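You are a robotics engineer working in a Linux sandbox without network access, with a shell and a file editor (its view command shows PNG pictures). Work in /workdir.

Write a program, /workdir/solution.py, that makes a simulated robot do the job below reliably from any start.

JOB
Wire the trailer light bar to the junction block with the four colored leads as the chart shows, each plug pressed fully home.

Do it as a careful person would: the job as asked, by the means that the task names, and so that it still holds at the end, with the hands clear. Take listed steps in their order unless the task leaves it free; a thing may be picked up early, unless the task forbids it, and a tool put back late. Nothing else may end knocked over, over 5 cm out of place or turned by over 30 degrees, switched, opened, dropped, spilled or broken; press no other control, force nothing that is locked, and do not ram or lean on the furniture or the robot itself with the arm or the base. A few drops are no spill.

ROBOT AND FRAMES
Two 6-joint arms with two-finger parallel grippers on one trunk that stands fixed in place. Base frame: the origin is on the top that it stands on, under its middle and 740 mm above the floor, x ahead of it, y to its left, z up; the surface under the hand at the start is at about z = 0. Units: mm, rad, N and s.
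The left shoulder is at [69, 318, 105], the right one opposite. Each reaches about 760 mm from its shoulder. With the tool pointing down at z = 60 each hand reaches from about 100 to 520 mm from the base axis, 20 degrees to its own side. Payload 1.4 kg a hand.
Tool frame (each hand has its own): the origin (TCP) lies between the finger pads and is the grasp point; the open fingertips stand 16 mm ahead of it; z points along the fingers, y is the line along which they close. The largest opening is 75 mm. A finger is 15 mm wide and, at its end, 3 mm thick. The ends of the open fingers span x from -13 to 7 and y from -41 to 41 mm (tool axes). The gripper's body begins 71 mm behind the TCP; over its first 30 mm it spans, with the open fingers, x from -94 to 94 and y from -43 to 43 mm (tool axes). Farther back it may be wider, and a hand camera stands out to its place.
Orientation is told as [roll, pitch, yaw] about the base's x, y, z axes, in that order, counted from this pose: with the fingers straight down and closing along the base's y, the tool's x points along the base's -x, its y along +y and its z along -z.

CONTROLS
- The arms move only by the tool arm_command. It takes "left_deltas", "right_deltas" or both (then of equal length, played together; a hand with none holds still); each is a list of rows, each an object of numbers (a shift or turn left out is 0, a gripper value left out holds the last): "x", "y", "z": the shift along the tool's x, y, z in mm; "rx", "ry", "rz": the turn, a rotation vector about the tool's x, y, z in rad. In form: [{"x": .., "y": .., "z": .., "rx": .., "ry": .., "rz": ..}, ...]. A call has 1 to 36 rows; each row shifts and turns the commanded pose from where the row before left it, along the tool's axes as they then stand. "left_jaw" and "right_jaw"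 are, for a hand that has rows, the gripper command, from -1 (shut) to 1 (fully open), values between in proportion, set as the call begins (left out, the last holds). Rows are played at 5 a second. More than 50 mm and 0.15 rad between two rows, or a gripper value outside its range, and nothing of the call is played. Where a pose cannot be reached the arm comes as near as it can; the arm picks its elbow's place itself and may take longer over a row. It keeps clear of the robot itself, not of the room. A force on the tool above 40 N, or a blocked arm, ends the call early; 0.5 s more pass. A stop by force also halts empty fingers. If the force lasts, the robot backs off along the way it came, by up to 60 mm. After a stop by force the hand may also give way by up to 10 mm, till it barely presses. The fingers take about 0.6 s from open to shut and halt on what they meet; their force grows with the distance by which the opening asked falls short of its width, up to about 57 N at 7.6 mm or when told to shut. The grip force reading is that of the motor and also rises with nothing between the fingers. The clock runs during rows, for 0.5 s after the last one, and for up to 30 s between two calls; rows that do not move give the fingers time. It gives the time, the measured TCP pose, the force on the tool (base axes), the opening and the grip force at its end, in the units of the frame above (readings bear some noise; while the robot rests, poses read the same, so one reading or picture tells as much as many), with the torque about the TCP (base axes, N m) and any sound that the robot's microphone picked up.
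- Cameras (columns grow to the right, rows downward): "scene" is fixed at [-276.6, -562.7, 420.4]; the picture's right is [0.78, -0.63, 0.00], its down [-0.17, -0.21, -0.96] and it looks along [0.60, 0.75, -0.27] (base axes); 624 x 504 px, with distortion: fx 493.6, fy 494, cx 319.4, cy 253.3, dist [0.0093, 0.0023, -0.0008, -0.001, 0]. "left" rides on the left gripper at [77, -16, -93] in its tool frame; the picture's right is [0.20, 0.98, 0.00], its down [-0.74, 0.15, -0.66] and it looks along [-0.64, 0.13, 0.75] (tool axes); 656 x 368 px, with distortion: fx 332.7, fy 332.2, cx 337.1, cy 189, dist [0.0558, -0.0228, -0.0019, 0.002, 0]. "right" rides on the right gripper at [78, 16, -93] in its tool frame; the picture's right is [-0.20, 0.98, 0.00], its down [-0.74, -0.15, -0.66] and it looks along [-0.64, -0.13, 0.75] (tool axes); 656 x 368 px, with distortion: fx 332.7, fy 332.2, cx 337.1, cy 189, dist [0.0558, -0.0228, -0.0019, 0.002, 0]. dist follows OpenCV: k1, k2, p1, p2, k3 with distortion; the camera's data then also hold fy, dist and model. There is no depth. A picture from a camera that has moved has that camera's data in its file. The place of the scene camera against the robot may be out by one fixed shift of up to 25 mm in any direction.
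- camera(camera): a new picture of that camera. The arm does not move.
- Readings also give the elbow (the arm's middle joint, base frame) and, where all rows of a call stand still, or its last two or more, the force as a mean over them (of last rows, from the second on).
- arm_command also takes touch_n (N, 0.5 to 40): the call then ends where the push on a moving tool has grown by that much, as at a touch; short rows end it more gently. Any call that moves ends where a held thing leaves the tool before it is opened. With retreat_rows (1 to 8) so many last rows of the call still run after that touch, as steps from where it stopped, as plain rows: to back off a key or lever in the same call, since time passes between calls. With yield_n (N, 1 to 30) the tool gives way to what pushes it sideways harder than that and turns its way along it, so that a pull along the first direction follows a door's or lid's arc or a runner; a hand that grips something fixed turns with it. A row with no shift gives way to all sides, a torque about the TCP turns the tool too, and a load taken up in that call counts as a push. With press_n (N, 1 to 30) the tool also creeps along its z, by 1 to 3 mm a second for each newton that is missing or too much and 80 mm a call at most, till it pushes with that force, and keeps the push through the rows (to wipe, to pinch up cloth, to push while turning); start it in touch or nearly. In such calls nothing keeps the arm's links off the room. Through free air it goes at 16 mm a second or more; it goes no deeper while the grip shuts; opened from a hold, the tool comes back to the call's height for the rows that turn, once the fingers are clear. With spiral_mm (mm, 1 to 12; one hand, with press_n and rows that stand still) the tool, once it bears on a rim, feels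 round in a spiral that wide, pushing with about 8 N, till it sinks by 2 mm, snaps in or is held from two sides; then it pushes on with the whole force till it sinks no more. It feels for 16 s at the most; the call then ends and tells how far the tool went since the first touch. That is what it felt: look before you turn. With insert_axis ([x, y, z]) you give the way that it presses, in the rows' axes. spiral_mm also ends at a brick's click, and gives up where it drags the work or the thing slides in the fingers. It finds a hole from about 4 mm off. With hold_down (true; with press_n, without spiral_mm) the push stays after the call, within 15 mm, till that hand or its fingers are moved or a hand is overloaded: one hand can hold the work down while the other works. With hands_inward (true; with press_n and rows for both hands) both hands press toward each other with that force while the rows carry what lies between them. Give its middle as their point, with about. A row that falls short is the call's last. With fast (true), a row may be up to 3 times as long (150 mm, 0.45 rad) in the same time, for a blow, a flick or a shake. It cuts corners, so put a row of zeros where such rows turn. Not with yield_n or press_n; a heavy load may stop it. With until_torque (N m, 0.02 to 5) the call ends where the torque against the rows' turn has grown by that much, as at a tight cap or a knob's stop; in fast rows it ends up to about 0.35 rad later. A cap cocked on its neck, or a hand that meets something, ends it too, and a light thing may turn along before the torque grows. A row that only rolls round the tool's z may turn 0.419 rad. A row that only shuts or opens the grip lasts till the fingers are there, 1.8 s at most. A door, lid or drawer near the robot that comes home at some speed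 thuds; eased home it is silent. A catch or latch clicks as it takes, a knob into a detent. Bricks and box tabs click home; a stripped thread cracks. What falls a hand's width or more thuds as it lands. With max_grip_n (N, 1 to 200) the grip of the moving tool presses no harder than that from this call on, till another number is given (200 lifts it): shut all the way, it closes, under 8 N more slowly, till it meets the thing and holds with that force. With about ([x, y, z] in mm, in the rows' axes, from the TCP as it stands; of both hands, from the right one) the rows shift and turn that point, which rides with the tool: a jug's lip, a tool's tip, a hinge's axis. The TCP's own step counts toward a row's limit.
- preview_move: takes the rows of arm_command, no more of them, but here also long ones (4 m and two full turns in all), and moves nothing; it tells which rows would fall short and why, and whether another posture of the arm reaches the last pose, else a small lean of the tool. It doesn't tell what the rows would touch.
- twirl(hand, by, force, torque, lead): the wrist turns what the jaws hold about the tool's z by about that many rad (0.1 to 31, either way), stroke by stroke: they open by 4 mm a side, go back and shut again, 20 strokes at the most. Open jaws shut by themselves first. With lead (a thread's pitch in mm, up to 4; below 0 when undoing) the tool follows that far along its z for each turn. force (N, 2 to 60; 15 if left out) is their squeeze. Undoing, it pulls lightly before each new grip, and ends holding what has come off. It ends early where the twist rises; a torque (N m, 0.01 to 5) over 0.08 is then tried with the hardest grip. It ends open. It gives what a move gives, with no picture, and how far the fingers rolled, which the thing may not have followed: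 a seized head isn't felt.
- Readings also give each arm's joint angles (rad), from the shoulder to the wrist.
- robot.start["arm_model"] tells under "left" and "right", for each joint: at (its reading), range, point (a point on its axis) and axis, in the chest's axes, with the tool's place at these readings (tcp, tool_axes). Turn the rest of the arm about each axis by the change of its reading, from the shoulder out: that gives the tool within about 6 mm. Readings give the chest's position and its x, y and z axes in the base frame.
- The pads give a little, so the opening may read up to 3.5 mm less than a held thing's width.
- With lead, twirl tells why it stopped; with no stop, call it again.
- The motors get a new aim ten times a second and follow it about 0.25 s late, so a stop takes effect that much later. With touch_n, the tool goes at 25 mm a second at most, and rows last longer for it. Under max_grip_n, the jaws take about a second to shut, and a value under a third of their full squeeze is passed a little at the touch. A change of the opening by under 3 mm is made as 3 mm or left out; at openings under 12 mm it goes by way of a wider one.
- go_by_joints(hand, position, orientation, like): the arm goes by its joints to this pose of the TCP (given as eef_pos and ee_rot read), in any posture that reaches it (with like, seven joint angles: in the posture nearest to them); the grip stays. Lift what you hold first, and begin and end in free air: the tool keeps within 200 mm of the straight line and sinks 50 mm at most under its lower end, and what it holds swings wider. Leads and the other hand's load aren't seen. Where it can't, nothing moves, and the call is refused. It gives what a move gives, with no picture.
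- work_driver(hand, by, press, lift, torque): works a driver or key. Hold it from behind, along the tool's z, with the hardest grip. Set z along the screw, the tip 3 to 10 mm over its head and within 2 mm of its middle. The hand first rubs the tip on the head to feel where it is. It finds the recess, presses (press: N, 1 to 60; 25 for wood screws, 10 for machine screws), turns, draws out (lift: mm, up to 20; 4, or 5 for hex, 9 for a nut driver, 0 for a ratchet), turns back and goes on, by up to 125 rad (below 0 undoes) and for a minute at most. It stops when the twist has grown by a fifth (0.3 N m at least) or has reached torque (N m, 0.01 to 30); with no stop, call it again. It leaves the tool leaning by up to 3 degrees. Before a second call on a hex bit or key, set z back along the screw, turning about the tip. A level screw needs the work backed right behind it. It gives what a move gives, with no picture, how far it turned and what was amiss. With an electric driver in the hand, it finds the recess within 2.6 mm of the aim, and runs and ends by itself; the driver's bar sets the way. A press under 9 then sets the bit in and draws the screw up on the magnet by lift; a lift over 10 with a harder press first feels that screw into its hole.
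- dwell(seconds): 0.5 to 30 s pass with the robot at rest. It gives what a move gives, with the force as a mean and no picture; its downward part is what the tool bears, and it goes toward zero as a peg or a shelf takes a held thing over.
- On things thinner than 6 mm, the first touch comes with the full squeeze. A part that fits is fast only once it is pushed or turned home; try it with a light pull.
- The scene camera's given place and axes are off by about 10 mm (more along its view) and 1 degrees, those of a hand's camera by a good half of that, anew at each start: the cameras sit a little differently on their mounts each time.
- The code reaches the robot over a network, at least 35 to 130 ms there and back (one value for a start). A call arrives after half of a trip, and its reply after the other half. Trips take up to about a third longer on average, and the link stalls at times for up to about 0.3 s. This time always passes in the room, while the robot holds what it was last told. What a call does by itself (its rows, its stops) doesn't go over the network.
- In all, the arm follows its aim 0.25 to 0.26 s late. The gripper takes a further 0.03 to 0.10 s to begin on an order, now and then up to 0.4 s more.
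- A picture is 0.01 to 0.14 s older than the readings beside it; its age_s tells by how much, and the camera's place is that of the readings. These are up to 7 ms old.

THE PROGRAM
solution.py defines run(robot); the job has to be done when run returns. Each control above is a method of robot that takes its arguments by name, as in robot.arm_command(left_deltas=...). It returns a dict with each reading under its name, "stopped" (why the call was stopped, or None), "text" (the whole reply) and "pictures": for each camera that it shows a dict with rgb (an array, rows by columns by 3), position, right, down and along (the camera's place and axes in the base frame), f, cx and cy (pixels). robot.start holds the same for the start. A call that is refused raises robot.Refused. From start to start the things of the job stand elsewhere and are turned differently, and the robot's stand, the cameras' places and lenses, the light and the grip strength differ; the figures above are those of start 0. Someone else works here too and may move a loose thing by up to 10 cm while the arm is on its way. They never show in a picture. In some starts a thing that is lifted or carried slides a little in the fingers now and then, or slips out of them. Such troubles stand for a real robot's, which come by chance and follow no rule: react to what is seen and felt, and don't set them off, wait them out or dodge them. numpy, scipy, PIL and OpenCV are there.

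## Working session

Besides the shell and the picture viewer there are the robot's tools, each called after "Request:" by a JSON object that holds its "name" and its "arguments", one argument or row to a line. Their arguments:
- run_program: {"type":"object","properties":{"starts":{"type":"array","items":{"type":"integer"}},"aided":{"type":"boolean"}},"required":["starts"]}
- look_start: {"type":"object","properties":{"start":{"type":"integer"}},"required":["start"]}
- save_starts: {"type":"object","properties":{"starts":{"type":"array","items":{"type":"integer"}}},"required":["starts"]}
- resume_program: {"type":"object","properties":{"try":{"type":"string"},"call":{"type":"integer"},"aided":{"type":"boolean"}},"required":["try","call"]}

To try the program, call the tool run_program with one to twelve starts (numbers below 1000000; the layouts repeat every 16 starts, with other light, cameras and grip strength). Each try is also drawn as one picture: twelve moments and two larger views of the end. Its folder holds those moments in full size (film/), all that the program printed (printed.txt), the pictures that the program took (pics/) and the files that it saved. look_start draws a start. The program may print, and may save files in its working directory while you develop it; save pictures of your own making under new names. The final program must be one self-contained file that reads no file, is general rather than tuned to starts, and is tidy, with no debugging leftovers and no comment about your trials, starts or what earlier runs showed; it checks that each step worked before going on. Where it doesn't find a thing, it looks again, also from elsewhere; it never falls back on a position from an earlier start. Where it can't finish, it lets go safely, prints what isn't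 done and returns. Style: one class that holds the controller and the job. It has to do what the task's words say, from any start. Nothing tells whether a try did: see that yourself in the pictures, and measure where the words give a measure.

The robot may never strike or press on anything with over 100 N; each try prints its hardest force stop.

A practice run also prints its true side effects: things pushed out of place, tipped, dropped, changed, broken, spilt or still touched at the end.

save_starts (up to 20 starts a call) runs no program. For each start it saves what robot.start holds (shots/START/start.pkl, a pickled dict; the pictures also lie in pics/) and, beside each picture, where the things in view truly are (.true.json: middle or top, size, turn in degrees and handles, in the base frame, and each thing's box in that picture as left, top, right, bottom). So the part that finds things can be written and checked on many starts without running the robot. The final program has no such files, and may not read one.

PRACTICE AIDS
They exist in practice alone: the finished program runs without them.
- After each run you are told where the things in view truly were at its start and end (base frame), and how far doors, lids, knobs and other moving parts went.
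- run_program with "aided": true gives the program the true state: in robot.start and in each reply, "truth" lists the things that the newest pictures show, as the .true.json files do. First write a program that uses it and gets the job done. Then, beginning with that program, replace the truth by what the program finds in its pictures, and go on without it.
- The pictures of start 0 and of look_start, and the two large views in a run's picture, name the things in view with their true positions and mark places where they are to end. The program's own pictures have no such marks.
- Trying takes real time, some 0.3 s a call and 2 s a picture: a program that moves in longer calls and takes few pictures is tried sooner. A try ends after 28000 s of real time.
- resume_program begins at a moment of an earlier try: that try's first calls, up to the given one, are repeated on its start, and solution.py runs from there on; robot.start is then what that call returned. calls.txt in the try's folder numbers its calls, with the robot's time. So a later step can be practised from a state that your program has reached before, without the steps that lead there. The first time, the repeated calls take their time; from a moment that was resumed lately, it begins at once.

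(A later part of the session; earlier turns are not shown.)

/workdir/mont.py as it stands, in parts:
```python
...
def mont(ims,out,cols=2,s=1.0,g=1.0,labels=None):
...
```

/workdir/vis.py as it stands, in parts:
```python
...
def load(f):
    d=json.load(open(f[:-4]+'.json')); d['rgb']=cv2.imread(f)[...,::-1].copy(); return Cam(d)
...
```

```bash
cd /workdir; cat parts/b_motion.py
```

```text
class Wiring:
    """The controller of the left arm and the job."""

    def __init__(self, robot):
        self.robot = robot
        self.state = robot.start
        self.command = self.reading()
        self.band = np.full(6, 0.009)
        self.lead = np.zeros(6)
        self.doubt = 0.5
        self.heard = ""
        self.offset = np.zeros(6)
        picture = robot.start["pictures"]["left"]
        position, axes = forward(self.command)
        view = np.array([picture["right"], picture["down"], picture["along"]]).T
        self.nominal_mount = (axes.T @ (picture["position"] - position),
                              Rotation.from_matrix(axes.T @ view).as_matrix())
        self.mount = self.nominal_mount
        self.lens = np.array([[picture["f"], 0, picture["cx"]], [0, picture["fy"], picture["cy"]], [0, 0, 1]])
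        self.distortion = np.array(picture["dist"], float)
        self.size = picture["rgb"].shape[1::-1]
        self.fixture = None
        self.sightings, self.tips = [], []
        self.bench = None
        self.seated = {}
        self.last_seen = {}

    # ---------------------------------------------------------------- motion

    def reading(self):
        axes = Rotation.from_euler("xyz", self.state["left_ee_rot"]).as_matrix() @ DOWN
        joints = np.delete(np.array(self.state["left_joint angles"], float), 2)
        return (joints + inverse(np.array(self.state["left_eef_pos"], float), axes)) / 2

    def joints(self):
        return self.reading() + self.offset

    def pose(self):
        return forward(self.joints())

    def opening(self):
        return float(self.state["left_opening"])

    def play(self, commands, jaw=None, force=None, pause=0):
        """Sends joint commands as rows; tells whether all of them were played."""
        while True:
            position, axes = forward(np.vstack([self.command, commands]))
            shifts = np.einsum("nji,nj->ni", axes[:-1], np.diff(position, axis=0))
            turns = turn_between(axes[:-1], axes[1:])
            long = np.flatnonzero((np.linalg.norm(shifts, axis=1) > 48) | (np.linalg.norm(turns, axis=1) > 0.145))
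            if not len(long):
                break
            before = np.vstack([self.command, commands])[long]
            commands = np.insert(commands, long, (before + commands[long]) / 2, axis=0)
        commands = np.vstack([commands] + [commands[-1]] * pause)
        rows = np.vstack([np.hstack([shifts, turns]), np.zeros((pause, 6))])
        extra = {} if jaw is None else {"left_jaw": jaw / 37.5 - 1}
        if force is not None:
            extra["max_grip_n"] = force
        for first in range(0, len(rows), 36):
            deltas = [dict(zip(("x", "y", "z", "rx", "ry", "rz"), row.tolist())) for row in rows[first:first + 36]]
            self.state = self.robot.arm_command(left_deltas=deltas, **extra)
            self.command = commands[first:first + 36][-1]
            self.heard += "".join(line for line in self.state["text"].splitlines() if line.startswith("heard"))
            if self.state["stopped"] or "out of reach" in self.state["text"]:
                self.command, self.lead, self.doubt = self.reading(), np.zeros(6), 0.8
                return False
        return True

    def follow(self, path, free=True, **options):
        """Moves through joint poses, leading each joint by what its friction holds back."""
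        path = np.atleast_2d(path) - self.offset
        last, side, commands = self.reading(), np.zeros(6), []
        start = last
        for q in path:
            moves = abs(q - last) > 0.0012
            side = np.where(moves, np.sign(q - last), side)
            last = np.where(moves, q, last)
            commands.append(q + np.where(side != 0, side * self.band, self.lead))
        done = self.play(np.array(commands), **options)
        if done:
            lag = self.command - self.reading()
            if free:
                steady = (path[-1] - np.vstack([start, path])[max(0, len(path) - 3)]) * side > 0.012
                surprise = np.where(steady, lag - side * self.band, 0)
                self.command = self.command - self.doubt * surprise
                self.band = np.clip(self.band + 0.15 * (1 - self.doubt) * surprise * side, 0.003, 0.03)
                self.doubt = max(0.7 * self.doubt, 0.1)
            self.lead = np.clip(self.command - self.reading(), -self.band, self.band)
        return done

    def line(self, position, axes=None, point=np.zeros(3), step=20.0):
        """The joint path on which a point of the tool goes straight to position."""
        start, start_axes = self.pose()
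        start = start + start_axes @ point
        swing = np.zeros(3) if axes is None else turn_between(start_axes, axes)
        count = int(max(np.linalg.norm(position - start), 200 * np.linalg.norm(swing)) / step) + 1
        t = np.arange(1, count + 1)[:, None] / count
        frames = start_axes @ turn(t * swing)
        path = inverse(start + t * (position - start) - frames @ point, frames)
        if not (self.joint_margin(path) > 0).all():
            raise Trouble("a straight move is out of reach")
        return path

    def settle(self, position, axes, point=np.zeros(3), tolerance=0.7):
        """Brings a point of the tool to position in spite of the joints' friction."""
        goal = inverse(position - axes @ point, axes)
        pushed = np.zeros(6)
        for _ in range(4):
            here, here_axes = self.pose()
            if np.linalg.norm(here + here_axes @ point - position) < tolerance:
                break
            error = goal - self.joints()
            side = np.sign(error) * (abs(error) > 0.0012)
            command = np.where(side == pushed, self.command + error, goal - self.offset + 0.9 * side * self.band)
            pushed = side
            if not self.play(np.where(side == 0, goal - self.offset, command)[None]):
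                break
        self.lead = np.clip(self.command - self.reading(), -self.band, self.band)

    def deflection(self, q, point, force):
        """How far the joints' aim must lie beyond q for a point of the tool to push with force."""
        position, axes = forward(np.vstack([q, q + 1e-5 * np.eye(6)]))
        places = position + axes @ point
        return (places[1:] - places[0]) @ force / 1e-5 / STIFFNESS

    def where(self, point):
        position, axes = self.pose()
        return position + axes @ point

    def grip(self, jaw, force=None, pause=3):
        return self.play(self.command[None], jaw=jaw, force=force, pause=pause)

    # -------------------------------------------------------------- planning

    def joint_margin(self, q):
        q = q - self.offset
        return np.nan_to_num(np.minimum(q - LOWER, UPPER - q).min(-1), nan=-1.0)

    def to_fixture(self, points):
        return (points - self.fixture[0]) @ self.fixture[1]

    def from_fixture(self, points):
        return np.asarray(points, float) @ self.fixture[1].T + self.fixture[0]

    def socket(self, name):
        return self.from_fixture([*SOCKETS[name], SOCKET_Z])

    @staticmethod
    def spheres(position, axes, opening):
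        finger = FINGER + [0, opening / 2, 0, 0]
        balls = np.vstack([HAND, finger, finger * [1, -1, 1, 1]])
        return position[..., None, :] + balls[:, :3] @ np.swapaxes(axes, -1, -2), balls[:, 3]

    def body_clearance(self, q, opening):
        """How far the hand stays from the robot itself, as the robot reckons it."""
        position, axes, shoulder, elbow, wrist = linkage(q - self.offset)
        centres, radii = self.spheres(position, axes, opening)
        radii = np.maximum(radii, 8)
        foot = SHOULDER * [1, 1, 0]
        gaps = [segment_distance(centres, shoulder[..., None, :], elbow[..., None, :]) - 30,
                segment_distance(centres, foot, shoulder[..., None, :] + 6 * UP) - 44,
                box_distance(centres, foot - [34, 103, 0], foot + [34, 103, 58]),
                np.linalg.norm(centres[..., :2], axis=-1) - 55]
        mast = np.linalg.norm(wrist[..., :2], axis=-1) - 70
        return np.minimum((np.min(gaps, 0) - radii).min(-1), mast)

    def room_clearance(self, q, opening, ignore=None):
        """How far the hand stays from the fixture, the chart, seated plugs and, fingertips apart, the bench."""
        centres, radii = self.spheres(*forward(q), opening)
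        gap = np.where(radii > 3.5, centres[..., 2], 99)
        if self.fixture is not None:
            local = self.to_fixture(centres)
            boxes = list(SOLIDS)
            for name in self.seated:
                if name != ignore:
                    u, v = SOCKETS[name]
                    boxes.append((u - 8, u + 8, v - 8, v + 8, SOCKET_Z + 42))
            for u0, u1, v0, v1, top in boxes:
                gap = np.minimum(gap, box_distance(local, np.array([u0, v0, -50]), np.array([u1, v1, top])))
        return (gap - radii).min(-1)

    def feasible(self, q, opening, room=5.0, body=5.0, margin=0.04):
        good = self.joint_margin(q) > margin
        good[good] = self.body_clearance(q[good], opening) > body
        good[good] = self.room_clearance(q[good], opening) > room
        return good

    @staticmethod
    def polar(q):
        """A pose as swing, reach, height, pitch, wrist yaw and roll."""
        position = forward(q)[0]
        return np.array([q[0], (position - SHOULDER) @ heading(-q[0]), position[2], q[1:4].sum(), q[4], q[5]])

    def unpolar(self, poses):
        """Joint angles for polar poses; the fingers lean outward where the wrist would pass its stop."""
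        pitch = poses[:, 3].copy()
        out = heading(-poses[:, 0])
        for _ in range(12):
            q = np.column_stack([poses[:, 0], np.zeros((len(poses), 2)), pitch, poses[:, 4:]])
            position, axes = forward(q)
            position = position + (poses[:, 1] - ((position - SHOULDER) * out).sum(1))[:, None] * out
            position[:, 2] = poses[:, 2]
            q = inverse(position, axes)
            pitch -= np.nan_to_num(np.maximum(q[:, 3] - self.offset[3] - UPPER[3] + 0.035, 0)) * 0.7
        return q

    def route(self, goal, height, opening, pace=1.0):
        """A clear joint path to goal: up to height, across, and down."""
        a, b = self.polar(self.joints()), self.polar(goal)
        best = (-np.inf, None)
        for reach in (0, 170, 210, 250, 290):
            lifted = [np.maximum(p, [-9, 0, height, -9, -9, -9]) for p in (a, b)]
            outward = [np.maximum(p, [-9, reach, 0, -9, -9, -9]) for p in lifted]
            stops = [a, lifted[0], outward[0], outward[1], lifted[1], b]
            poses = []
            for p, n in zip(stops, stops[1:]):
                length = np.linalg.norm((n - p) * [max(p[1], n[1], 250), 1, 1, 200, 250, 250])
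                count = int(np.ceil(length / (30 * pace)))
                poses += [p + (n - p) * (i + 1) / count for i in range(count)]
            path = self.unpolar(np.array(poses or [b]))
            path[-1] = goal
            if (self.joint_margin(path) > 0.01).all():
                gap = min(self.body_clearance(path, opening).min(), self.room_clearance(path, opening).min() + 4)
                if gap > best[0] + 2:
                    best = (gap, path)
                if gap > 8:
                    break
        if best[0] < -6:
            raise Trouble("no clear way for the arm")
        return best[1]

    def travel(self, goal, height=140.0, pace=1.0, jaw=None):
        opening = self.opening() if jaw is None else max(jaw, self.opening())
        if not self.follow(self.route(goal, height, opening, pace), jaw=jaw):
            raise Trouble("the arm was stopped on its way")

    def vantage(self, target, distance, azimuth=None, tilt=0.6, height=130.0, opening=75.0):
        """Joint angles from which the camera sees target, ahead of the fingers, from about that distance."""
        azimuths = np.radians(np.arange(0, 360, 10))
        grid = np.meshgrid(azimuths, np.radians(np.arange(-20, 41, 10)), np.radians(np.arange(-30, 31, 10)),
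                           distance * np.array([1, 1.15, 1.3, 1.5]))
        azimuths, tilts, leans, distances = (g.ravel() for g in grid)
        axes = hand_frame(azimuths, tilts, leans)
        sight = self.mount[1] @ unit(np.array([0, -0.15, 1]))
        position = target - distances[:, None] * (axes @ sight) - axes @ self.mount[0]
        q = inverse(position, axes)
        cost = 1.5 * abs(tilts - tilt) + 1.5 * abs(leans) + 2 * np.log(distances / distance)
        if azimuth is None:
            cost = cost + 0.3 * np.linalg.norm(q - self.joints(), axis=1)
        else:
            cost = cost + abs(np.angle(np.exp(1j * (azimuths - azimuth))))
        order = np.argsort(cost)
        order = order[position[order, 2] > height]
        order = order[self.joint_margin(q[order]) > 0.05][:600]
        order = order[self.feasible(q[order], opening, room=20, body=12)]
        if not len(order):
            raise Trouble("no place to look from")
        return q[order[0]]
```

```bash
cd /workdir; cat parts/c_vision.py parts/d_plugs.py
```

```text
    # ---------------------------------------------------------------- camera

    def look(self):
        picture = self.robot.camera(camera="left")["pictures"]["left"]
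        return {"rgb": picture["rgb"].astype(np.float32), "q": self.reading(), "opening": self.opening()}

    def camera(self, view):
        position, axes = forward(view["q"] + self.offset)
        return position + axes @ self.mount[0], axes @ self.mount[1]

    def project(self, points, camera):
        p = (points - camera[0]) @ camera[1]
        depth = np.maximum(p[..., 2], 1.0)
        x, y = np.clip(p[..., 0] / depth, -1.6, 1.6), np.clip(p[..., 1] / depth, -1.6, 1.6)
        k1, k2, p1, p2 = self.distortion[:4]
        r = np.minimum(x * x + y * y, 2.0)
        gain = 1 + r * (k1 + r * k2)
        bent = np.stack([x * gain + 2 * p1 * x * y + p2 * (r + 2 * x * x),
                         y * gain + 2 * p2 * x * y + p1 * (r + 2 * y * y)], -1)
        return bent * np.diag(self.lens)[:2] + self.lens[:2, 2]

    def rays(self, pixels):
        flat = cv2.undistortPoints(np.array(pixels, float).reshape(-1, 1, 2), self.lens, self.distortion)[:, 0]
        return np.column_stack([flat, np.ones(len(flat))])

    @staticmethod
    def cast(rays, camera, height):
        """Where rays of the camera meet the level plane at height."""
        d = np.einsum("...ij,...j->...i", camera[1], rays)
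        return camera[0] + d * ((height - camera[0][..., 2:]) / d[..., 2:])

    def in_picture(self, pixels, border=2):
        return ((pixels > border) & (pixels < np.array(self.size) - 1 - border)).all(-1)

    def top_view(self, image, camera, height, low, high):
        """The picture laid on a level plane at 1 mm a pixel, rows along x, and where it is valid."""
        x, y = np.mgrid[low[0]:high[0], low[1]:high[1]]
        points = np.stack([x, y, np.full(x.shape, height)], -1)
        pixels = self.project(points, camera).astype(np.float32)
        valid = self.in_picture(pixels) & (unit(points - camera[0])[..., 2] < -0.33)
        return cv2.remap(image, pixels, None, cv2.INTER_LINEAR, borderMode=cv2.BORDER_REPLICATE), valid

    # ----------------------------------------------------------- calibration

    @staticmethod
    def yellowness(rgb):
        return np.maximum(np.minimum(rgb[..., 0], 1.15 * rgb[..., 1]) - rgb[..., 2], 0)

    def trace_ring(self, yellow, camera, centre, least=0.7):
        """The middle of a socket's yellow ring and the rays to its rim, or None."""
        spokes = heading(np.arange(32) * np.pi / 16)
        radii = RING_RADIUS + np.arange(-3, 3.01, 0.2)
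        for _ in range(3):
            pixels = self.project(centre + spokes[:, None] * radii[:, None], camera)
            profile = sample(yellow, pixels)
            drop = np.maximum(profile[:, :-2] - profile[:, 2:], 0) ** 3
            reach = (drop * radii[1:-1]).sum(1) / (drop.sum(1) + 1e-6)
            inner, outer = profile[:, :5].mean(1), profile[:, -5:].mean(1)
            clear = self.in_picture(pixels).all(1) & (inner - outer > 12) & (outer < 0.5 * inner)
            design = np.column_stack([spokes[:, :2], np.ones(32)])
            for limit in (1.2, 0.7, 0.45):
                if clear.mean() < least:
                    return None
                weights = design[clear].T @ design[clear] + np.diag([0, 0, 4])
                fit = np.linalg.solve(weights, design[clear].T @ (reach[clear] - RING_RADIUS))
                clear &= abs(design @ fit + RING_RADIUS - reach) < limit
            rim = centre + spokes[clear] * reach[clear, None]
            centre = centre + [fit[0], fit[1], 0]
        if clear.mean() < least or abs(fit[2]) > 1.3:
            return None
        return centre, unit((rim - camera[0]) @ camera[1])

    def find_rings(self, view):
        camera, yellow = self.camera(view), self.yellowness(view["rgb"])
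        low = np.array([100, -100])
        top, valid = self.top_view(yellow, camera, SOCKET_Z, low, (560, 650))
        radius = np.hypot(*np.mgrid[-13:14, -13:14])
        template = np.clip(np.minimum(radius - 4.0, RING_RADIUS - radius) + 0.5, 0, 1).astype(np.float32)
        score = cv2.matchTemplate(top, template, cv2.TM_CCOEFF_NORMED) * valid[13:-13, 13:-13]
        peaks = np.argwhere((score > 0.6) & (score == cv2.dilate(score, np.ones((15, 15)))))
        rings = [self.trace_ring(yellow, camera, np.array([*(low + 13 + p), SOCKET_Z])) for p in peaks[:60]]
        return [ring for ring in rings if ring is not None]

    def name_rings(self, rings):
        """Tells which socket each ring is; finds the fixture from their pattern if it is still unknown."""
        names = list(SOCKETS)
        pattern = np.array([complex(*SOCKETS[name]) for name in names])
        seen = np.array([complex(*centre[:2]) for centre, _ in rings])
        if self.fixture is None:
            guesses = [(seen[i] - pattern[k] * spin, spin)
                       for i in range(len(seen)) for j in range(i) for k in range(8) for m in range(8) if k != m
                       for spin in [(seen[i] - seen[j]) / (pattern[k] - pattern[m])]
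                       if abs(abs(spin) - 1) < 0.12 and spin.real > 0.5]
        else:
            origin, spin = complex(*self.fixture[0][:2]), complex(*self.fixture[1][:2, 0])
            guesses = [(s - p * spin, spin) for s in seen for p in pattern if abs(s - p * spin - origin) < 20]
        best = (0, {}, None)
        for origin, spin in guesses:
            gaps = abs(seen[:, None] - origin - pattern * spin)
            score = np.maximum(1 - (gaps.min(0) / 9) ** 2, 0).sum()
            if score > best[0]:
                found = {names[k]: rings[gaps[:, k].argmin()][1] for k in np.flatnonzero(gaps.min(0) < 9)}
                best = (score, found, (np.array([origin.real, origin.imag, 0]), turn(np.angle(spin) * UP)))
        if self.fixture is None:
            if len(best[1]) < 5:
                return {}
            self.fixture = best[2]
        return best[1]

    def adjust(self):
        """Fits the joints' zeros, the camera's mount and the fixture's place to all sightings."""
        count = len(self.sightings)
        rims = [(i, SOCKETS[name], rays) for i, (_, rings) in enumerate(self.sightings) for name, rays in rings.items()]
        index = np.concatenate([[i] * len(rays) for i, _, rays in rims])
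        places = np.concatenate([[(*place, SOCKET_Z)] * len(rays) for _, place, rays in rims])
        rays = np.concatenate([rays for _, _, rays in rims])
        angles = np.array([q for q, _ in self.sightings])

        def unpack(x):
            return ((self.nominal_mount[0] + x[6:9], self.nominal_mount[1] @ turn(x[9:12])),
                    (x[12:15], turn(x[15] * UP)))

        def errors(x):
            mount, fixture = unpack(x)
            position, axes = forward(angles + x[:6] + x[17:].reshape(-1, 6))
            camera = (position + axes @ mount[0])[index], (axes @ mount[1])[index]
            centres = places @ fixture[1].T + fixture[0]
            miss = np.linalg.norm(self.cast(rays, camera, centres[:, 2:]) - centres, axis=1) - RING_RADIUS - x[16]
            tips = [(unit((tip - mount[0]) @ mount[1]) - ray) / 0.002 for tip, ray in self.tips]
            return np.concatenate([miss * 500 / np.linalg.norm(centres - camera[0], axis=1), *tips])

        spread = np.r_[0.003, 0.008, 0.008, 0.05, 0.02, 0.05, [5] * 3, [0.008] * 3, 1e3, 1e3, 4, 1, 0.2, [0.003] * (6 * count)]
        x = np.r_[self.offset, self.mount[0] - self.nominal_mount[0], turn_between(self.nominal_mount[1], self.mount[1]),
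                  self.fixture[0], turn_between(np.eye(3), self.fixture[1])[2], 0, np.zeros(6 * count)]
        for step in range(7):
            e = errors(x)
            jacobian = np.zeros((len(e), len(x)))
            for k in range(17):
                jacobian[:, k] = (errors(x + 1e-6 * (np.arange(len(x)) == k)) - e) / 1e-6
            for i in range(count):
                rows = np.flatnonzero(index == i)
                jacobian[rows, 17 + 6 * i:23 + 6 * i] = jacobian[rows, :6]
            weighted = jacobian.T / (1 + (e / (2 + 30 * 0.3 ** step)) ** 2)
            x -= np.linalg.solve(weighted @ jacobian + np.diag(spread ** -2), weighted @ e + x / spread ** 2)
        self.offset = x[:6]
        self.mount, self.fixture = unpack(x)

    def learn(self, view):
        rings = self.name_rings(self.find_rings(view))
        if len(rings) >= 2:
            self.sightings.append((view["q"], rings))
            self.adjust()
        return rings

    def find_fingertips(self, views):
        """Sights the fingertips: they are what stays dark in all of the views."""
        red = np.mean([view["rgb"][..., 0] for view in views], 0)
        half = np.mean([view["opening"] for view in views]) / 2
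        tips = []
        for side in (-1, 1):
            tip = FINGERTIP * [1, side, 1] + [0, side * half - 0.5, 0]
            steps = np.arange(-12, 12, 0.25)
            pixels = self.project(tip, self.mount) + np.stack(np.meshgrid(steps, steps), -1)
            patch = sample(red, pixels)
            dark, light = np.percentile(patch[-16:], 15), np.median(patch[:32, 24:72])
            labels = cv2.connectedComponents((patch < 0.55 * dark + 0.45 * light).astype(np.uint8))[1]
            rows, columns = np.nonzero(labels == labels[-1, patch[-1].argmin()])
            end = columns[rows < rows.min() + 8]
            if light > 1.3 * dark and rows.min() > 8 and np.ptp(end) < 45:
                tips.append((tip, unit(self.rays(pixels[rows.min(), int(round(end.mean()))])[0])))
        return tips

    # ---------------------------------------------------------- seeing plugs

    def learn_bench(self, views):
        """The bench's colour, against which the leads' colours are judged."""
        points = self.from_fixture([[u, v, 0] for u in range(-140, -60, 8) for v in range(-280, 280, 8)])
        colours = []
        for view in views:
            pixels = self.project(points, self.camera(view))
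            u, v = pixels[self.in_picture(pixels)].astype(int).T
            colours.append(view["rgb"][v, u][self.finger_mask(view)[v, u] == 0])
        self.bench = np.median(np.log(np.vstack(colours) + 1), 0)

    def likeness(self, view, colour):
        """How much each pixel looks like a lead of that colour, from 0 to 1."""
        logs = np.log(cv2.GaussianBlur(view["rgb"], (0, 0), 0.8) + 1) - self.bench
        red, warm, light = logs[..., 0] - logs[..., 1], logs[..., 1] - logs[..., 2], logs[..., 1]
        if colour == "green":
            like = ramp(red + 0.3 * np.maximum(warm - 0.3, 0), -0.22, -0.45) * ramp(warm - red, 0.15, 0.35)
        elif colour == "yellow":
            like = ramp(warm - 0.7 * red, 0.12, 0.4) * ramp(red, -0.45, -0.32) * ramp(red, 0.25, 0.12)
        elif colour == "brown":
            like = ramp(red - 0.35 * warm + 0.05 * light, 0.04, 0.11) * ramp(red, 0.55, 0.4) * ramp(warm, 0.35, 0.2)
        else:
            like = (ramp(red + warm, -0.1, -0.26) * ramp(red, -0.4, -0.3) * ramp(warm, 0.1, 0)
                    * ramp(light, -0.35, 0.05))
        return like.astype(np.float32)

    def finger_mask(self, view, margin=2):
        mask = np.zeros(self.size[::-1], np.uint8)
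        for side in (-1, 1):
            sections = (FINGER_SECTIONS + [0, view["opening"] / 2, 0]) * [1, side, 1]
            for pair in zip(sections, sections[1:]):
                corners = self.project(np.vstack(pair), self.mount)
                cv2.fillConvexPoly(mask, cv2.convexHull(np.round(corners).astype(np.int32)), 1)
        mask[-30:, self.size[0] // 4:] = 1
        return cv2.dilate(mask, np.ones((2 * margin + 1,) * 2))

    def solid_mask(self, view, boxes):
        """The pixels that boxes of the fixture's frame cover."""
        mask, camera = np.zeros(self.size[::-1], np.uint8), self.camera(view)
        for u0, u1, v0, v1, top in boxes:
            cuts = np.linspace(v0, v1, int((v1 - v0) / 60) + 2)
            for ends in zip(cuts, cuts[1:]):
                corners = self.from_fixture([[u, v, z] for u in (u0, u1) for v in ends for z in (9, top)])
                if (unit(corners - camera[0]) @ camera[1][:, 2]).min() > 0.25:
                    pixels = np.round(self.project(corners, camera)).astype(np.int32)
                    cv2.fillConvexPoly(mask, cv2.convexHull(pixels), 1)
        return mask

    def surface(self, points):
        """The height of the bench or the fixture under points."""
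        local = self.to_fixture(points)
        u, v = local[..., 0], local[..., 1]
        height = np.zeros(u.shape)
        for u0, u1, v0, v1, top in SOLIDS:
            height = np.maximum(height, top * ((u > u0) & (u < u1) & (v > v0) & (v < v1)))
        return height + self.fixture[0][2]

    def fit_plug(self, like, hidden, camera, pose_of, spread, widths=(2.0, 0.8)):
        """Fits a plug's outline to a likeness picture; pose_of turns the unknowns into its pose.

        Gives the unknowns and the overlap of outline and picture, from 0 to 1.
        """
        def outline(x, pixels):
            centre, axes = pose_of(x)
            return [hull_distance(self.project(centre + part @ axes.T, camera), pixels) for part in PLUG]

        def errors(x):
            drawn = ramp(np.min(outline(x[:-1], pixels)[:3], 0) - x[-1], width * scale, -width * scale)
            return drawn - seen

        spread = np.append(spread, 0.35)
        x = np.zeros(len(spread))
        for width in widths:
            centre, axes = pose_of(x[:-1])
            scale = self.lens[0, 0] / max((centre - camera[0]) @ camera[1][:, 2], 60)
            corners = self.project(centre + np.vstack(PLUG) @ axes.T, camera)
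            low = np.maximum(corners.min(0) - 6 * scale, 0).astype(int)
            high = np.minimum(corners.max(0) + 6 * scale, self.size).astype(int)
            stride = max(1, int(width * scale / 1.5))
            pixels = np.mgrid[low[0]:max(high[0], low[0]):stride, low[1]:max(high[1], low[1]):stride].reshape(2, -1).T
            parts = outline(x[:-1], pixels)
            near = (np.min(parts[:3], 0) < (3 + width) * scale) & (parts[3] > 0.5 * scale)
            pixels = pixels[near & (hidden[pixels[:, 1], pixels[:, 0]] == 0)]
            if len(pixels) * stride ** 2 < 250 * scale ** 2:
                return x[:-1], 0.0
            seen = like[pixels[:, 1], pixels[:, 0]]
            for _ in range(5):
                e = errors(x)
                jacobian = np.stack([(errors(x + 0.01 * step) - e) / 0.01 for step in np.diag(spread)], 1)
                gain = 2.0 * stride ** 2
                step = np.linalg.solve(gain * jacobian.T @ jacobian + np.eye(len(x)), gain * jacobian.T @ e + x / spread)
                x = np.clip(x - spread * np.clip(step, -0.7, 0.7), -2.5 * spread, 2.5 * spread)
        drawn = errors(x) + seen
        return x[:-1], np.minimum(drawn, seen).sum() / (np.maximum(drawn, seen).sum() + 1e-6)

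    @staticmethod
    def lying(direction, pitch=0.0):
        """The axes of a plug that lies with its pin toward direction."""
        return hand_frame(direction, np.pi / 2 - pitch)

    def find_plugs(self, view, colour, near=None, raised=False):
        """The plugs of a colour that lie on the bench, or on the fixture, as (overlap, middle, pin's direction)."""
        camera, like = self.camera(view), self.likeness(view, colour)
        seated = [(u - 10, u + 10, v - 10, v + 10, SOCKET_Z + 40) for u, v in map(SOCKETS.get, self.seated)]
        hidden = self.finger_mask(view) | self.solid_mask(view, seated + list(SOLIDS[-3:]))
        if not raised:
            hidden |= self.solid_mask(view, SOLIDS[SOLIDS[:, 4] > 20] + [-1, 1, -1, 1, 1])
        x, y = np.mgrid[-60:470:2, -250:780:2] if near is None else np.mgrid[-40:41:2, -40:41:2] + near[:2, None, None]
        points = np.stack([x, y, np.zeros(x.shape)], -1)
        points[..., 2] = self.surface(points) + 7
        pixels = self.project(points, camera)
        valid = self.in_picture(pixels) & (unit(points - camera[0])[..., 2] < -0.55) & (np.hypot(x, y) > 60)
        valid &= (points[..., 2] > self.fixture[0][2] + 25) == raised
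        top = sample(cv2.GaussianBlur(like * (1 - hidden), (0, 0), 1), pixels) * valid
        core = cv2.GaussianBlur(top, (0, 0), 2.0)
        score = core - cv2.GaussianBlur(top, (0, 0), 8.0)
        peaks = np.argwhere((core > 0.55) & (score > 0.25) & (score == cv2.dilate(score, np.ones((9, 9)))))

        def attempt(middle, direction):
            fit, overlap = self.fit_plug(like, hidden, camera, lambda x: (middle + x[:3], self.lying(direction + x[3], x[4])),
                                         [8, 8, 0.5, 0.4, 0.03], (3.0, 1.8, 0.8))
            return overlap, middle + fit[:3], direction + fit[3]

        found = []
        for i, j in sorted(peaks, key=lambda p: -score[tuple(p)])[:8]:
            start = points[i, j]
            offsets = points[..., :2] - start[:2]
            weight = top * np.exp(-(offsets ** 2).sum(-1) / 500)
            axis = np.angle((weight * (offsets @ [1, 1j]) ** 2).sum()) / 2
            best = max((attempt(start, axis + swing) for swing in (0, np.pi)), key=lambda t: t[0])
            if 0.4 < best[0] < 0.8:
                best = max([best] + [attempt(start, axis + swing) for swing in (0.9, 2.2, -0.9, -2.2)], key=lambda t: t[0])
            if best[0] > 0.5:
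                best = max(best, attempt(best[1], best[2] + np.pi), key=lambda t: t[0])
            found.append(best)
        plugs = []
        for plug in sorted(found, key=lambda t: -t[0]):
            shown = self.project(plug[1] + np.outer([-12, 0, 12], heading(plug[2])), camera)
            whole = self.in_picture(shown).all() and not sample(hidden, shown).any()
            if whole and plug[0] > 0.66 and all(np.linalg.norm(plug[1] - other[1]) > 12 for other in plugs):
                plugs.append(plug)
        return plugs

    @staticmethod
    def held(hold):
        """A plug's pose in the tool frame from its x, its z and its angle from the fingers toward the camera."""
        return np.array([hold[0], 0, hold[1]]), turn([0, hold[2], 0])

    def see_hold(self, view, colour, guess, spread=(4, 4, 0.25)):
        """How the plug sits between the fingers, and how well that fits the picture."""
        like = self.likeness(view, colour)
        hidden = np.zeros(self.size[::-1], np.uint8)

        def pose_of(x):
            centre, axes = self.held(guess + x[:3])
            return centre + [0, x[3], 0], axes

        fit, overlap = self.fit_plug(like, hidden, self.mount, pose_of, [*spread, 0.15], (2.5, 1.2, 0.6))
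        return guess + fit[:3], overlap
```

```bash
cd /workdir; cat parts/e_job.py parts/z_tail.py dev.py last.sh mont.py
```

```text
    # --------------------------------------------------------------- the job

    def view_of(self, target, distance, jaw=None, **options):
        self.travel(self.vantage(np.asarray(target, float), distance, **options), TRANSIT, jaw=jaw)
        return self.look()

    def survey(self):
        """Finds the fixture and calibrates arm and camera on the sockets' rings."""
        views = []
        for x, y, azimuth in ((320, 250, -120), (320, 250, 120), (350, 100, 150), (350, 400, -150), (250, 250, 180)):
            views.append(self.view_of((x, y, 20), 330, jaw=75, azimuth=np.radians(azimuth)))
            if self.learn(views[-1]):
                break
        else:
            raise Trouble("the block and the bar were not found")
        for u, v, distance, azimuth, tilt in ((70, 70, 280, -90, 35), (0, 0, 200, -120, -10), (158, 0, 230, 180, -15),
                                              (0, 0, 200, 120, -10), (70, -70, 280, 90, 35), (60, 0, 330, 120, 30)):
            views.append(self.view_of(self.from_fixture([u, v, 30]), distance, azimuth=np.radians(azimuth),
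                                      tilt=np.radians(tilt), height=100))
            self.learn(views[-1])
        self.tips = self.find_fingertips(views)
        self.adjust()
        self.learn_bench(views)
        for view in views:
            self.note_plugs(view)

    def note_plugs(self, view):
        for colour in CHART:
            plugs = self.find_plugs(view, colour)
            if plugs:
                self.last_seen[colour] = np.mean([middle for _, middle, _ in plugs], 0)

    def search(self, colour):
        """Yields the loose plugs of a colour, view by view, nearest to where one was last seen first."""
        spots = self.from_fixture([[u, v, 0] for u, v in SEARCH_SPOTS])
        last = self.last_seen.get(colour)
        if last is not None:
            spots = np.vstack([last, spots[np.argsort(np.linalg.norm(spots - last, axis=1))]])
        for spot in spots:
            try:
                view = self.view_of(spot, 270, jaw=OPEN)
            except Trouble:
                continue
            plugs = self.find_plugs(view, colour)
            if plugs:
                yield plugs

    def plan_grasp(self, middle, direction):
        """The best way to take a lying plug, as (cost, place of the pinch, tool axes, plug's angle), or None."""
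        grid = np.meshgrid([0, np.pi], [0, 0.2, -0.2, 0.4, -0.4], [0.55, 0.4, 0.2, 0, -0.25], [0, 0.15, -0.15, 0.3, -0.3], [0, 3, -3])
        flips, swings, tilts, leans, shifts = (g.ravel() for g in grid)
        axes = hand_frame(direction + flips + swings, tilts, leans)
        place = middle - 4 * heading(direction) + np.outer(shifts, heading(direction + np.pi / 2))
        ends = np.array([[x, y, 16] for x in (6, -7) for y in (-9, 9)]) - PINCH
        place[:, 2] = middle[2] - 7 - (axes @ ends.T)[:, 2].min(1)
        cost = np.where(flips > 0, 3 + abs(tilts - 0.1), 2 * (0.55 - tilts)) + 2 * abs(swings) + 2 * abs(leans) + 0.08 * abs(shifts)
        good = (flips > 0) | (tilts >= 0)
        for rise in (0, 20, 50):
            q = inverse(place + rise * UP - axes @ PINCH, axes)
            good[good] = self.feasible(q[good], OPEN, room=0.5, body=4, margin=0.03)
        if not good.any():
            return None
        k = np.flatnonzero(good)[cost[good].argmin()]
        return cost[k], place[k], axes[k], (-np.pi / 2 if flips[k] else np.pi / 2) - tilts[k]

    def pick(self, colour, middle, direction):
        """Takes a lying plug and lifts it a little; gives how it sits in the fingers."""
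        plan = self.plan_grasp(middle, direction)
        for rise in (50, 22):
            _, place, axes, angle = plan
            goal = inverse(place + rise * UP - axes @ PINCH, axes)
            if rise == 50 or np.linalg.norm(turn_between(self.pose()[1], axes)) > 0.6:
                self.travel(goal, TRANSIT, jaw=OPEN)
            else:
                self.follow(self.line(place + rise * UP, axes, PINCH))
            plugs = self.find_plugs(self.look(), colour, near=middle)
            if not plugs:
                raise Trouble(f"the {colour} plug is not where it was")
            _, middle, direction = min(plugs, key=lambda plug: np.linalg.norm(plug[1] - middle))
            self.last_seen[colour] = middle
            plan = self.plan_grasp(middle, direction)
            if plan is None:
                raise Trouble(f"the {colour} plug is out of reach")
        _, place, axes, angle = plan
        self.follow(self.line(place + 16 * UP, axes, PINCH))
        self.settle(place + 16 * UP, axes, PINCH, tolerance=1.2)
        self.follow(self.line(place - 2.5 * UP, axes, PINCH, step=6), free=False)
        self.grip(0, force=14, pause=5)
        if not 11 < self.opening() < 16:
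            raise Trouble(f"the {colour} plug was missed")
        self.follow(self.line(place + 35 * UP, axes, PINCH, step=10))
        centre = PINCH + 4 * np.array([np.sin(angle), 0, np.cos(angle)])
        return self.check_hold(colour, np.array([centre[0], centre[2], angle]))

    def check_hold(self, colour, guess):
        if not 11 < self.opening() < 16:
            raise Trouble(f"the {colour} plug slipped out")
        hold, overlap = self.see_hold(self.look(), colour, guess)
        return hold

    def stand_up(self, colour, hold):
        """Turns the plug in the slackened fingers by easing it against an end wall of the block."""
        side = np.sign(self.to_fixture(self.where(PINCH))[1])
        inward = -side * self.fixture[1][:, 1]
        axes = hand_frame(np.arctan2(inward[1], inward[0]), -UPRIGHT)
        wall = self.from_fixture([-16, side * BLOCK_END, 0])
        start, end = wall - 34 * inward + 38 * UP, wall - 7 * inward + 42 * UP
        self.travel(inverse(start - axes @ PINCH, axes), 70, pace=0.6)
        self.grip(0, force=2)
        path = self.line(end, axes, PINCH, step=3)
        push = self.deflection(path[-1], PINCH, inward)
        force = np.r_[np.linspace(0, 3, len(path)), np.linspace(3, 6, 5)]
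        self.follow(np.vstack([path] + [path[-1]] * 5) + np.outer(force, push), free=False)
        self.look()
        self.grip(0, force=200)
        self.play(np.linspace(self.command, self.reading(), 4)[1:])
        self.follow(self.line(wall - 30 * inward + 60 * UP, axes, PINCH, step=10))
        centre = PINCH + 4 * np.array([np.sin(UPRIGHT), 0, np.cos(UPRIGHT)])
        return self.check_hold(colour, np.array([centre[0], centre[2], UPRIGHT]))

    def plan_insertion(self, name, hold, azimuth):
        """The tool axes that hold the plug upright over a socket, with the camera as near to azimuth as may be."""
        centre, plug_axes = self.held(hold)
        tip = centre + PIN_TIP * plug_axes[:, 2]
        azimuths = np.radians(np.arange(0, 360, 5))
        axes = hand_frame(azimuths, -hold[2])
        good = np.ones(len(azimuths), bool)
        for rise in (-14, 15, 60):
            q = inverse(self.socket(name) + rise * UP - axes @ tip, axes)
            good[good] = self.feasible(q[good], OPEN, room=3, body=14, margin=0.12)
        if not good.any():
            raise Trouble(f"socket {name} is out of reach")
        return axes[good][abs(np.angle(np.exp(1j * (azimuths[good] - azimuth)))).argmin()], tip

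    def insert(self, colour, name, hold):
        side = np.sign(self.to_fixture(self.where(PINCH))[1])
        axes, tip = self.plan_insertion(name, hold, np.radians(-130 * side))
        hole = self.socket(name)
        self.travel(inverse(hole + 14 * UP - axes @ tip, axes), TRANSIT, pace=0.7)
        view = self.look()
        self.check_hold(colour, hold)
        ring = self.trace_ring(self.yellowness(view["rgb"]), self.camera(view), hole, least=0.4)
        if ring is not None:
            hole = ring[0]
        self.follow(self.line(hole + 4 * UP, axes, tip, step=4))
        self.settle(hole + 4 * UP, axes, tip, tolerance=0.5)
        self.look()
        self.heard = ""
        self.follow(self.line(hole - 6 * UP, axes, tip, step=2), free=False)
        self.look()
        self.press(hole, axes, tip)
        self.grip(OPEN)
        self.seated[name] = colour
        self.follow(self.line(hole + 55 * UP, axes, tip, step=12))
        self.look()

    def press(self, hole, axes, tip):
        goal = inverse(hole - 10 * UP - axes @ tip, axes)
        push = self.deflection(goal, tip, -UP)
        for force in (8, 16, 24, 30):
            self.play(np.linspace(self.command, goal - self.offset + force * push, 5)[1:])
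            if "snap" in self.heard:
                break
        self.play(np.linspace(self.command, self.reading(), 6)[1:])
        self.lead = np.zeros(6)

    def connect(self, colour, name):
        for plugs in self.search(colour):
            plans = [(self.plan_grasp(middle, direction), middle, direction) for _, middle, direction in plugs]
            plans = [(plan[0] - 0.01 * abs(self.to_fixture(middle)[0] + 20), middle, direction)
                     for plan, middle, direction in plans if plan]
            if plans:
                _, middle, direction = min(plans, key=lambda plan: plan[0])
                break
        else:
            raise Trouble(f"no {colour} plug was found")
        hold = self.pick(colour, middle, direction)
        if hold[2] < 0:
            raise Trouble("reverse")
        hold = self.stand_up(colour, hold)
        self.insert(colour, name, hold)

    def run(self):
        self.survey()
        for colour, name in ORDER:
            self.connect(colour, name)


def run(robot):
    Wiring(robot).run()
import sys,pickle,time,traceback; sys.path.insert(0,'/workdir')
from sol import *
np.set_printoptions(precision=3, suppress=True, linewidth=220)
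class Dev(Wiring):
    def __init__(s,robot):
        s.f=open('log.txt','w'); s.views=[]; s.calls=0; s.truth=[]; s.t0=time.time()
        super().__init__(robot)
    def say(s,*a): print(*a,file=s.f,flush=True)
    def play(s,commands,**k):
        r=super().play(commands,**k); L=s.state; s.calls+=1
        extra=[l[:160] for l in L['text'].split('\n') if not l.startswith(('left_','right_','chest','t:','left joints allow','right joints allow','truth'))]
        fr=sys._getframe(1); names=[]
        while fr and len(names)<2:
            if fr.f_code.co_name not in('play','follow'): names.append(fr.f_code.co_name)
            fr=fr.f_back
        s.say('   .',len(commands),'<'.join(names),'t',L['t'],'p',s.pose()[0].round(1),'lag',(1000*(s.command-s.reading())).round(0),'F',L['left_ft_force'],'o',L['left_opening'],L['left_gripper_force'],extra or '')
        return r
    def look(s):
        cam=s.robot.camera; got={}
        class R:
            def camera(_,**k): got.update(cam(**k)); return got
        r0=s.robot; s.robot=R()
        try: v=super().look()
        finally: s.robot=r0
        s.truth=got.get('truth',[]); v['id']=len(s.views)
        s.views.append(dict(rgb=cv2.imencode('.png',v['rgb'].astype(np.uint8)[...,::-1])[1],q=v['q'],opening=v['opening'],truth=s.truth,lag=s.command-s.reading(),offset=s.offset.copy(),mount=s.mount,fixture=s.fixture,lens=s.lens.copy(),t=s.state['t'],by=sys._getframe(1).f_code.co_name,seated=dict(s.seated)))
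        s.say('  LOOK',v['id'],s.views[-1]['by']); return v
    def shift(s): f=s.fixture[0]; return f-[259.5,270 if f[1]>245 else 220,0]
    def tr(s,colour): return [(np.array(t['centre'])+s.shift(),t.get('tilt')) for t in s.truth if 'plug' in t['name'] and colour in t['name']]
    def find_plugs(s,view,colour,**k):
        r=super().find_plugs(view,colour,**k)
        if sys._getframe(1).f_code.co_name!='note_plugs': s.say('  find',colour,[(round(o,2),c.round(0).tolist(),round(np.degrees(d)%360)) for o,c,d in r],'truth',[(c.round(0).tolist(),t) for c,t in s.tr(colour)])
        return r
    def see_hold(s,view,colour,guess,**k):
        h,o=super().see_hold(view,colour,guess,**k); p,R=s.pose(); T=sorted(s.tr(colour),key=lambda t:np.linalg.norm(t[0]-p)); s.views[view['id']].update(colour=colour,guess=guess,hold=h)
        s.say('  HOLD',colour,h[:2].round(1),round(np.degrees(h[2]),1),'overlap',round(o,2),'tilt est',round(np.degrees(np.arccos(-(R@s.held(h)[1])[2,2])),1),'truth',((R.T@(T[0][0]-p)).round(1),T[0][1]) if T else ''); return h,o
    def pick(s,colour,middle,direction):
        pl=s.plan_grasp(middle,direction); s.say('PICK',colour,middle.round(),round(np.degrees(direction)%360),'cost',round(pl[0],2),'angle',round(np.degrees(pl[3]))); return super().pick(colour,middle,direction)
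    def insert(s,colour,name,hold):
        s.say('INSERT',colour,name,s.socket(name).round(1)); r=super().insert(colour,name,hold); s.say('  after',[((c-s.socket(name)).round(1).tolist(),t) for c,t in s.tr(colour)]); return r
    def save(s):
        st={k:v for k,v in s.robot.start.items() if k!='pictures'}; st['pictures']={'left':s.robot.start['pictures']['left']}
        pickle.dump(dict(start=st,views=s.views),open('views.pkl','wb')); s.say('real time',round(time.time()-s.t0),'calls',s.calls,'band',s.band*1000)
class Fake:
    def __init__(s,start): s.start=start
def offline(run,cls=Wiring):
    d=pickle.load(open(run+'/views.pkl','rb')); w=cls(Fake(d['start']))
    for v in d['views']: v['rgb']=cv2.imdecode(v['rgb'],1)[...,::-1].astype(np.float32)
    return w,d['views']

def main(robot,cls=Dev):
    w=cls(robot)
    try: w.run()
    except Exception: w.say(traceback.format_exc())
    w.save()
R=$(ls -d /workdir/runs/*_start$1 | tail -1); echo $R; grep -v -e "$3zzzz" $R/log.txt | cut -c1-${2:-200}
import sys,cv2,numpy as np,os
def mont(ims,out,cols=2,s=1.0,g=1.0,labels=None):
    L=[]
    for k,im in enumerate(ims):
        lab=labels[k] if labels else None
        if isinstance(im,str):
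            lab=lab or os.path.basename(im)[:-4]; im=cv2.imread(im)
        if g!=1: im=(255*(im/255.)**g).astype(np.uint8)
        if s!=1: im=cv2.resize(im,None,fx=s,fy=s,interpolation=cv2.INTER_CUBIC if s>1 else cv2.INTER_AREA)
        im=im.copy()
        if lab: cv2.putText(im,lab,(3,14),0,0.45,(0,0,0),3); cv2.putText(im,lab,(3,14),0,0.45,(255,255,0),1)
        L.append(im)
    H=max(i.shape[0] for i in L);W=max(i.shape[1] for i in L)
    L=[cv2.copyMakeBorder(i,0,H-i.shape[0],0,W-i.shape[1],0) for i in L]
    while len(L)%cols: L.append(np.zeros_like(L[0]))
    cv2.imwrite(out,np.vstack([np.hstack(L[i:i+cols]) for i in range(0,len(L),cols)]))
if __name__=='__main__':
    a=sys.argv[1:]
    mont(a[3:],'tmp/m.png',int(a[0]),float(a[1]),float(a[2]))
```

```bash
cd /workdir; sh last.sh 17 230 | tail -45; cat > vw.py <<'E'
import sys,glob,pickle,cv2,numpy as np
from mont import mont
# vw.py START cols scale ids... [crop x0,y0,x1,y1]
a=sys.argv[1:]
run=sorted(glob.glob('runs/*_start'+a[0]))[-1] if a[0].isdigit() else a[0]
d=pickle.load(open(run+'/views.pkl','rb'))
crop=None; ids=[]
for x in a[3:]:
    if ',' in x: crop=list(map(int,x.split(',')))
    elif '-' in x: i,j=map(int,x.split('-')); ids+=range(i,min(j+1,len(d['views'])))
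    else: ids.append(int(x))
ims=[cv2.imdecode(d['views'][i]['rgb'],1) for i in ids]
if crop: ims=[im[crop[1]:crop[3],crop[0]:crop[2]] for im in ims]
mont(ims,'tmp/m.png',int(a[1]),float(a[2]),0.8,[f"{i} {d['views'][i]['by']}" for i in ids])
E
python vw.py 17 2 1 7-12
```

```text
  find yellow [(np.float64(0.9), [290.0, 433.0, 6.0], 269)] truth [([290.0, 430.0, 6.0], 90), ([332.0, 430.0, 6.0], 90)]
PICK yellow [290. 433.   6.] 269 cost 0.3 angle 58
   . 26 travel<pick t 42.5 p [287.8 443.6  68.5] lag [ 4. 10.  8. -8.  4. 11.] F [0.4, 0.7, 1.7] o 24.8 0.1 
  LOOK 8 pick
  find yellow [(np.float64(0.89), [290.0, 432.0, 6.0], 269), (np.float64(0.77), [332.0, 431.0, 5.0], 271)] truth [([290.0, 430.0, 6.0], 90), ([332.0, 430.0, 6.0], 90)]
   . 2 pick<pick t 44.2 p [286.9 441.6  39.7] lag [10. 13.  3. -6. 11.  7.] F [-0.1, 1.6, 1.2] o 24.8 0.0 
  LOOK 9 pick
  find yellow [(np.float64(0.89), [290.0, 430.0, 7.0], 268)] truth [([290.0, 430.0, 6.0], 90), ([332.0, 430.0, 6.0], 90)]
   . 1 pick<pick t 45.5 p [287.9 440.4  34.2] lag [ 9. 12.  2. -7.  7. -0.] F [-0.7, 0.4, 1.2] o 24.8 0.1 
   . 4 pick<pick t 47.1 p [287.4 439.5  18.7] lag [  8.  16.  11. -21.   6.   8.] F [-0.7, 1.2, 5.0] o 24.8 0.1 
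   . 1 grip<pick t 49.6 p [286.5 439.1  18.1] lag [  9.  15.  10. -23.   2.   7.] F [-0.4, 1.9, 2.4] o 14.5 9.4 
   . 4 pick<pick t 51.0 p [289.7 440.7  52.4] lag [  7. -19.  -2.   3.  -7.   3.] F [0.5, 1.2, -0.8] o 14.5 9.1 
  LOOK 10 check_hold
  HOLD yellow [-0.9 16.7] 76.6 overlap 0.78 tilt est 108.3 truth (array([ 0.6,  0.8, 15.5]), 90)
   . 20 travel<stand_up t 55.8 p [268.3 395.   47.6] lag [ 11.  13.  10. -13.  10.   9.] F [-0.4, 0.6, 0.7] o 14.5 9.4 
   . 1 grip<stand_up t 57.1 p [267.6 394.6  47. ] lag [ 10.  14.   7. -11.  10.   7.] F [0.0, -0.2, 0.5] o 14.5 6.4 
   . 15 stand_up<connect t 60.7 p [267.1 367.6  50.1] lag [  24.   -6.    9.   46. -115.    9.] F [0.2, 8.3, -2.1] o 13.8 1.9 
  LOOK 11 stand_up
   . 1 grip<stand_up t 62.1 p [266.8 367.6  50.1] lag [  24.   -7.    9.   44. -116.    9.] F [0.7, 7.4, -1.4] o 13.1 58.6 
   . 3 stand_up<connect t 63.3 p [266.7 370.2  50.3] lag [  3.   0.   0.   3. -10.   1.] F [0.4, -0.5, 0.1] o 13.1 59.1 
   . 3 stand_up<connect t 64.5 p [268.1 389.1  66.7] lag [ -8.   5. -12.   5.  -5.  -9.] F [-0.2, -0.4, -0.8] o 13.1 59.1 
  LOOK 12 check_hold
  HOLD yellow [ 0.2 20.7] 9.4 overlap 0.58 tilt est 9.1 truth (array([-2.4,  0.4, 17.8]), 28)
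INSERT yellow LEFT [443.7 420.4  38.6]
Traceback (most recent call last):
  File "/workdir/dev.py", line 53, in main
    try: w.run()
         ~~~~~^^
  File "/workdir/sol.py", line 944, in run
    self.connect(colour, name)
    ~~~~~~~~~~~~^^^^^^^^^^^^^^
  File "/workdir/sol.py", line 939, in connect
    self.insert(colour, name, hold)
    ~~~~~~~~~~~^^^^^^^^^^^^^^^^^^^^
  File "/workdir/dev.py", line 40, in insert
    s.say('INSERT',colour,name,s.socket(name).round(1)); r=super().insert(colour,name,hold); s.say('  after',[((c-s.socket(name)).round(1).tolist(),t) for c,t in s.tr(colour)]); return r
                                                           ~~~~~~~~~~~~~~^^^^^^^^^^^^^^^^^^
  File "/workdir/sol.py", line 895, in insert
    axes, tip = self.plan_insertion(name, hold, np.radians(-130 * side))
                ~~~~~~~~~~~~~~~~~~~^^^^^^^^^^^^^^^^^^^^^^^^^^^^^^^^^^^^^
  File "/workdir/sol.py", line 890, in plan_insertion
    raise Trouble(f"socket {name} is out of reach")
sol.Trouble: socket LEFT is out of reach

real time 61 calls 20 band [ 6.703 11.128  9.081  7.063  8.051  7.377]
```

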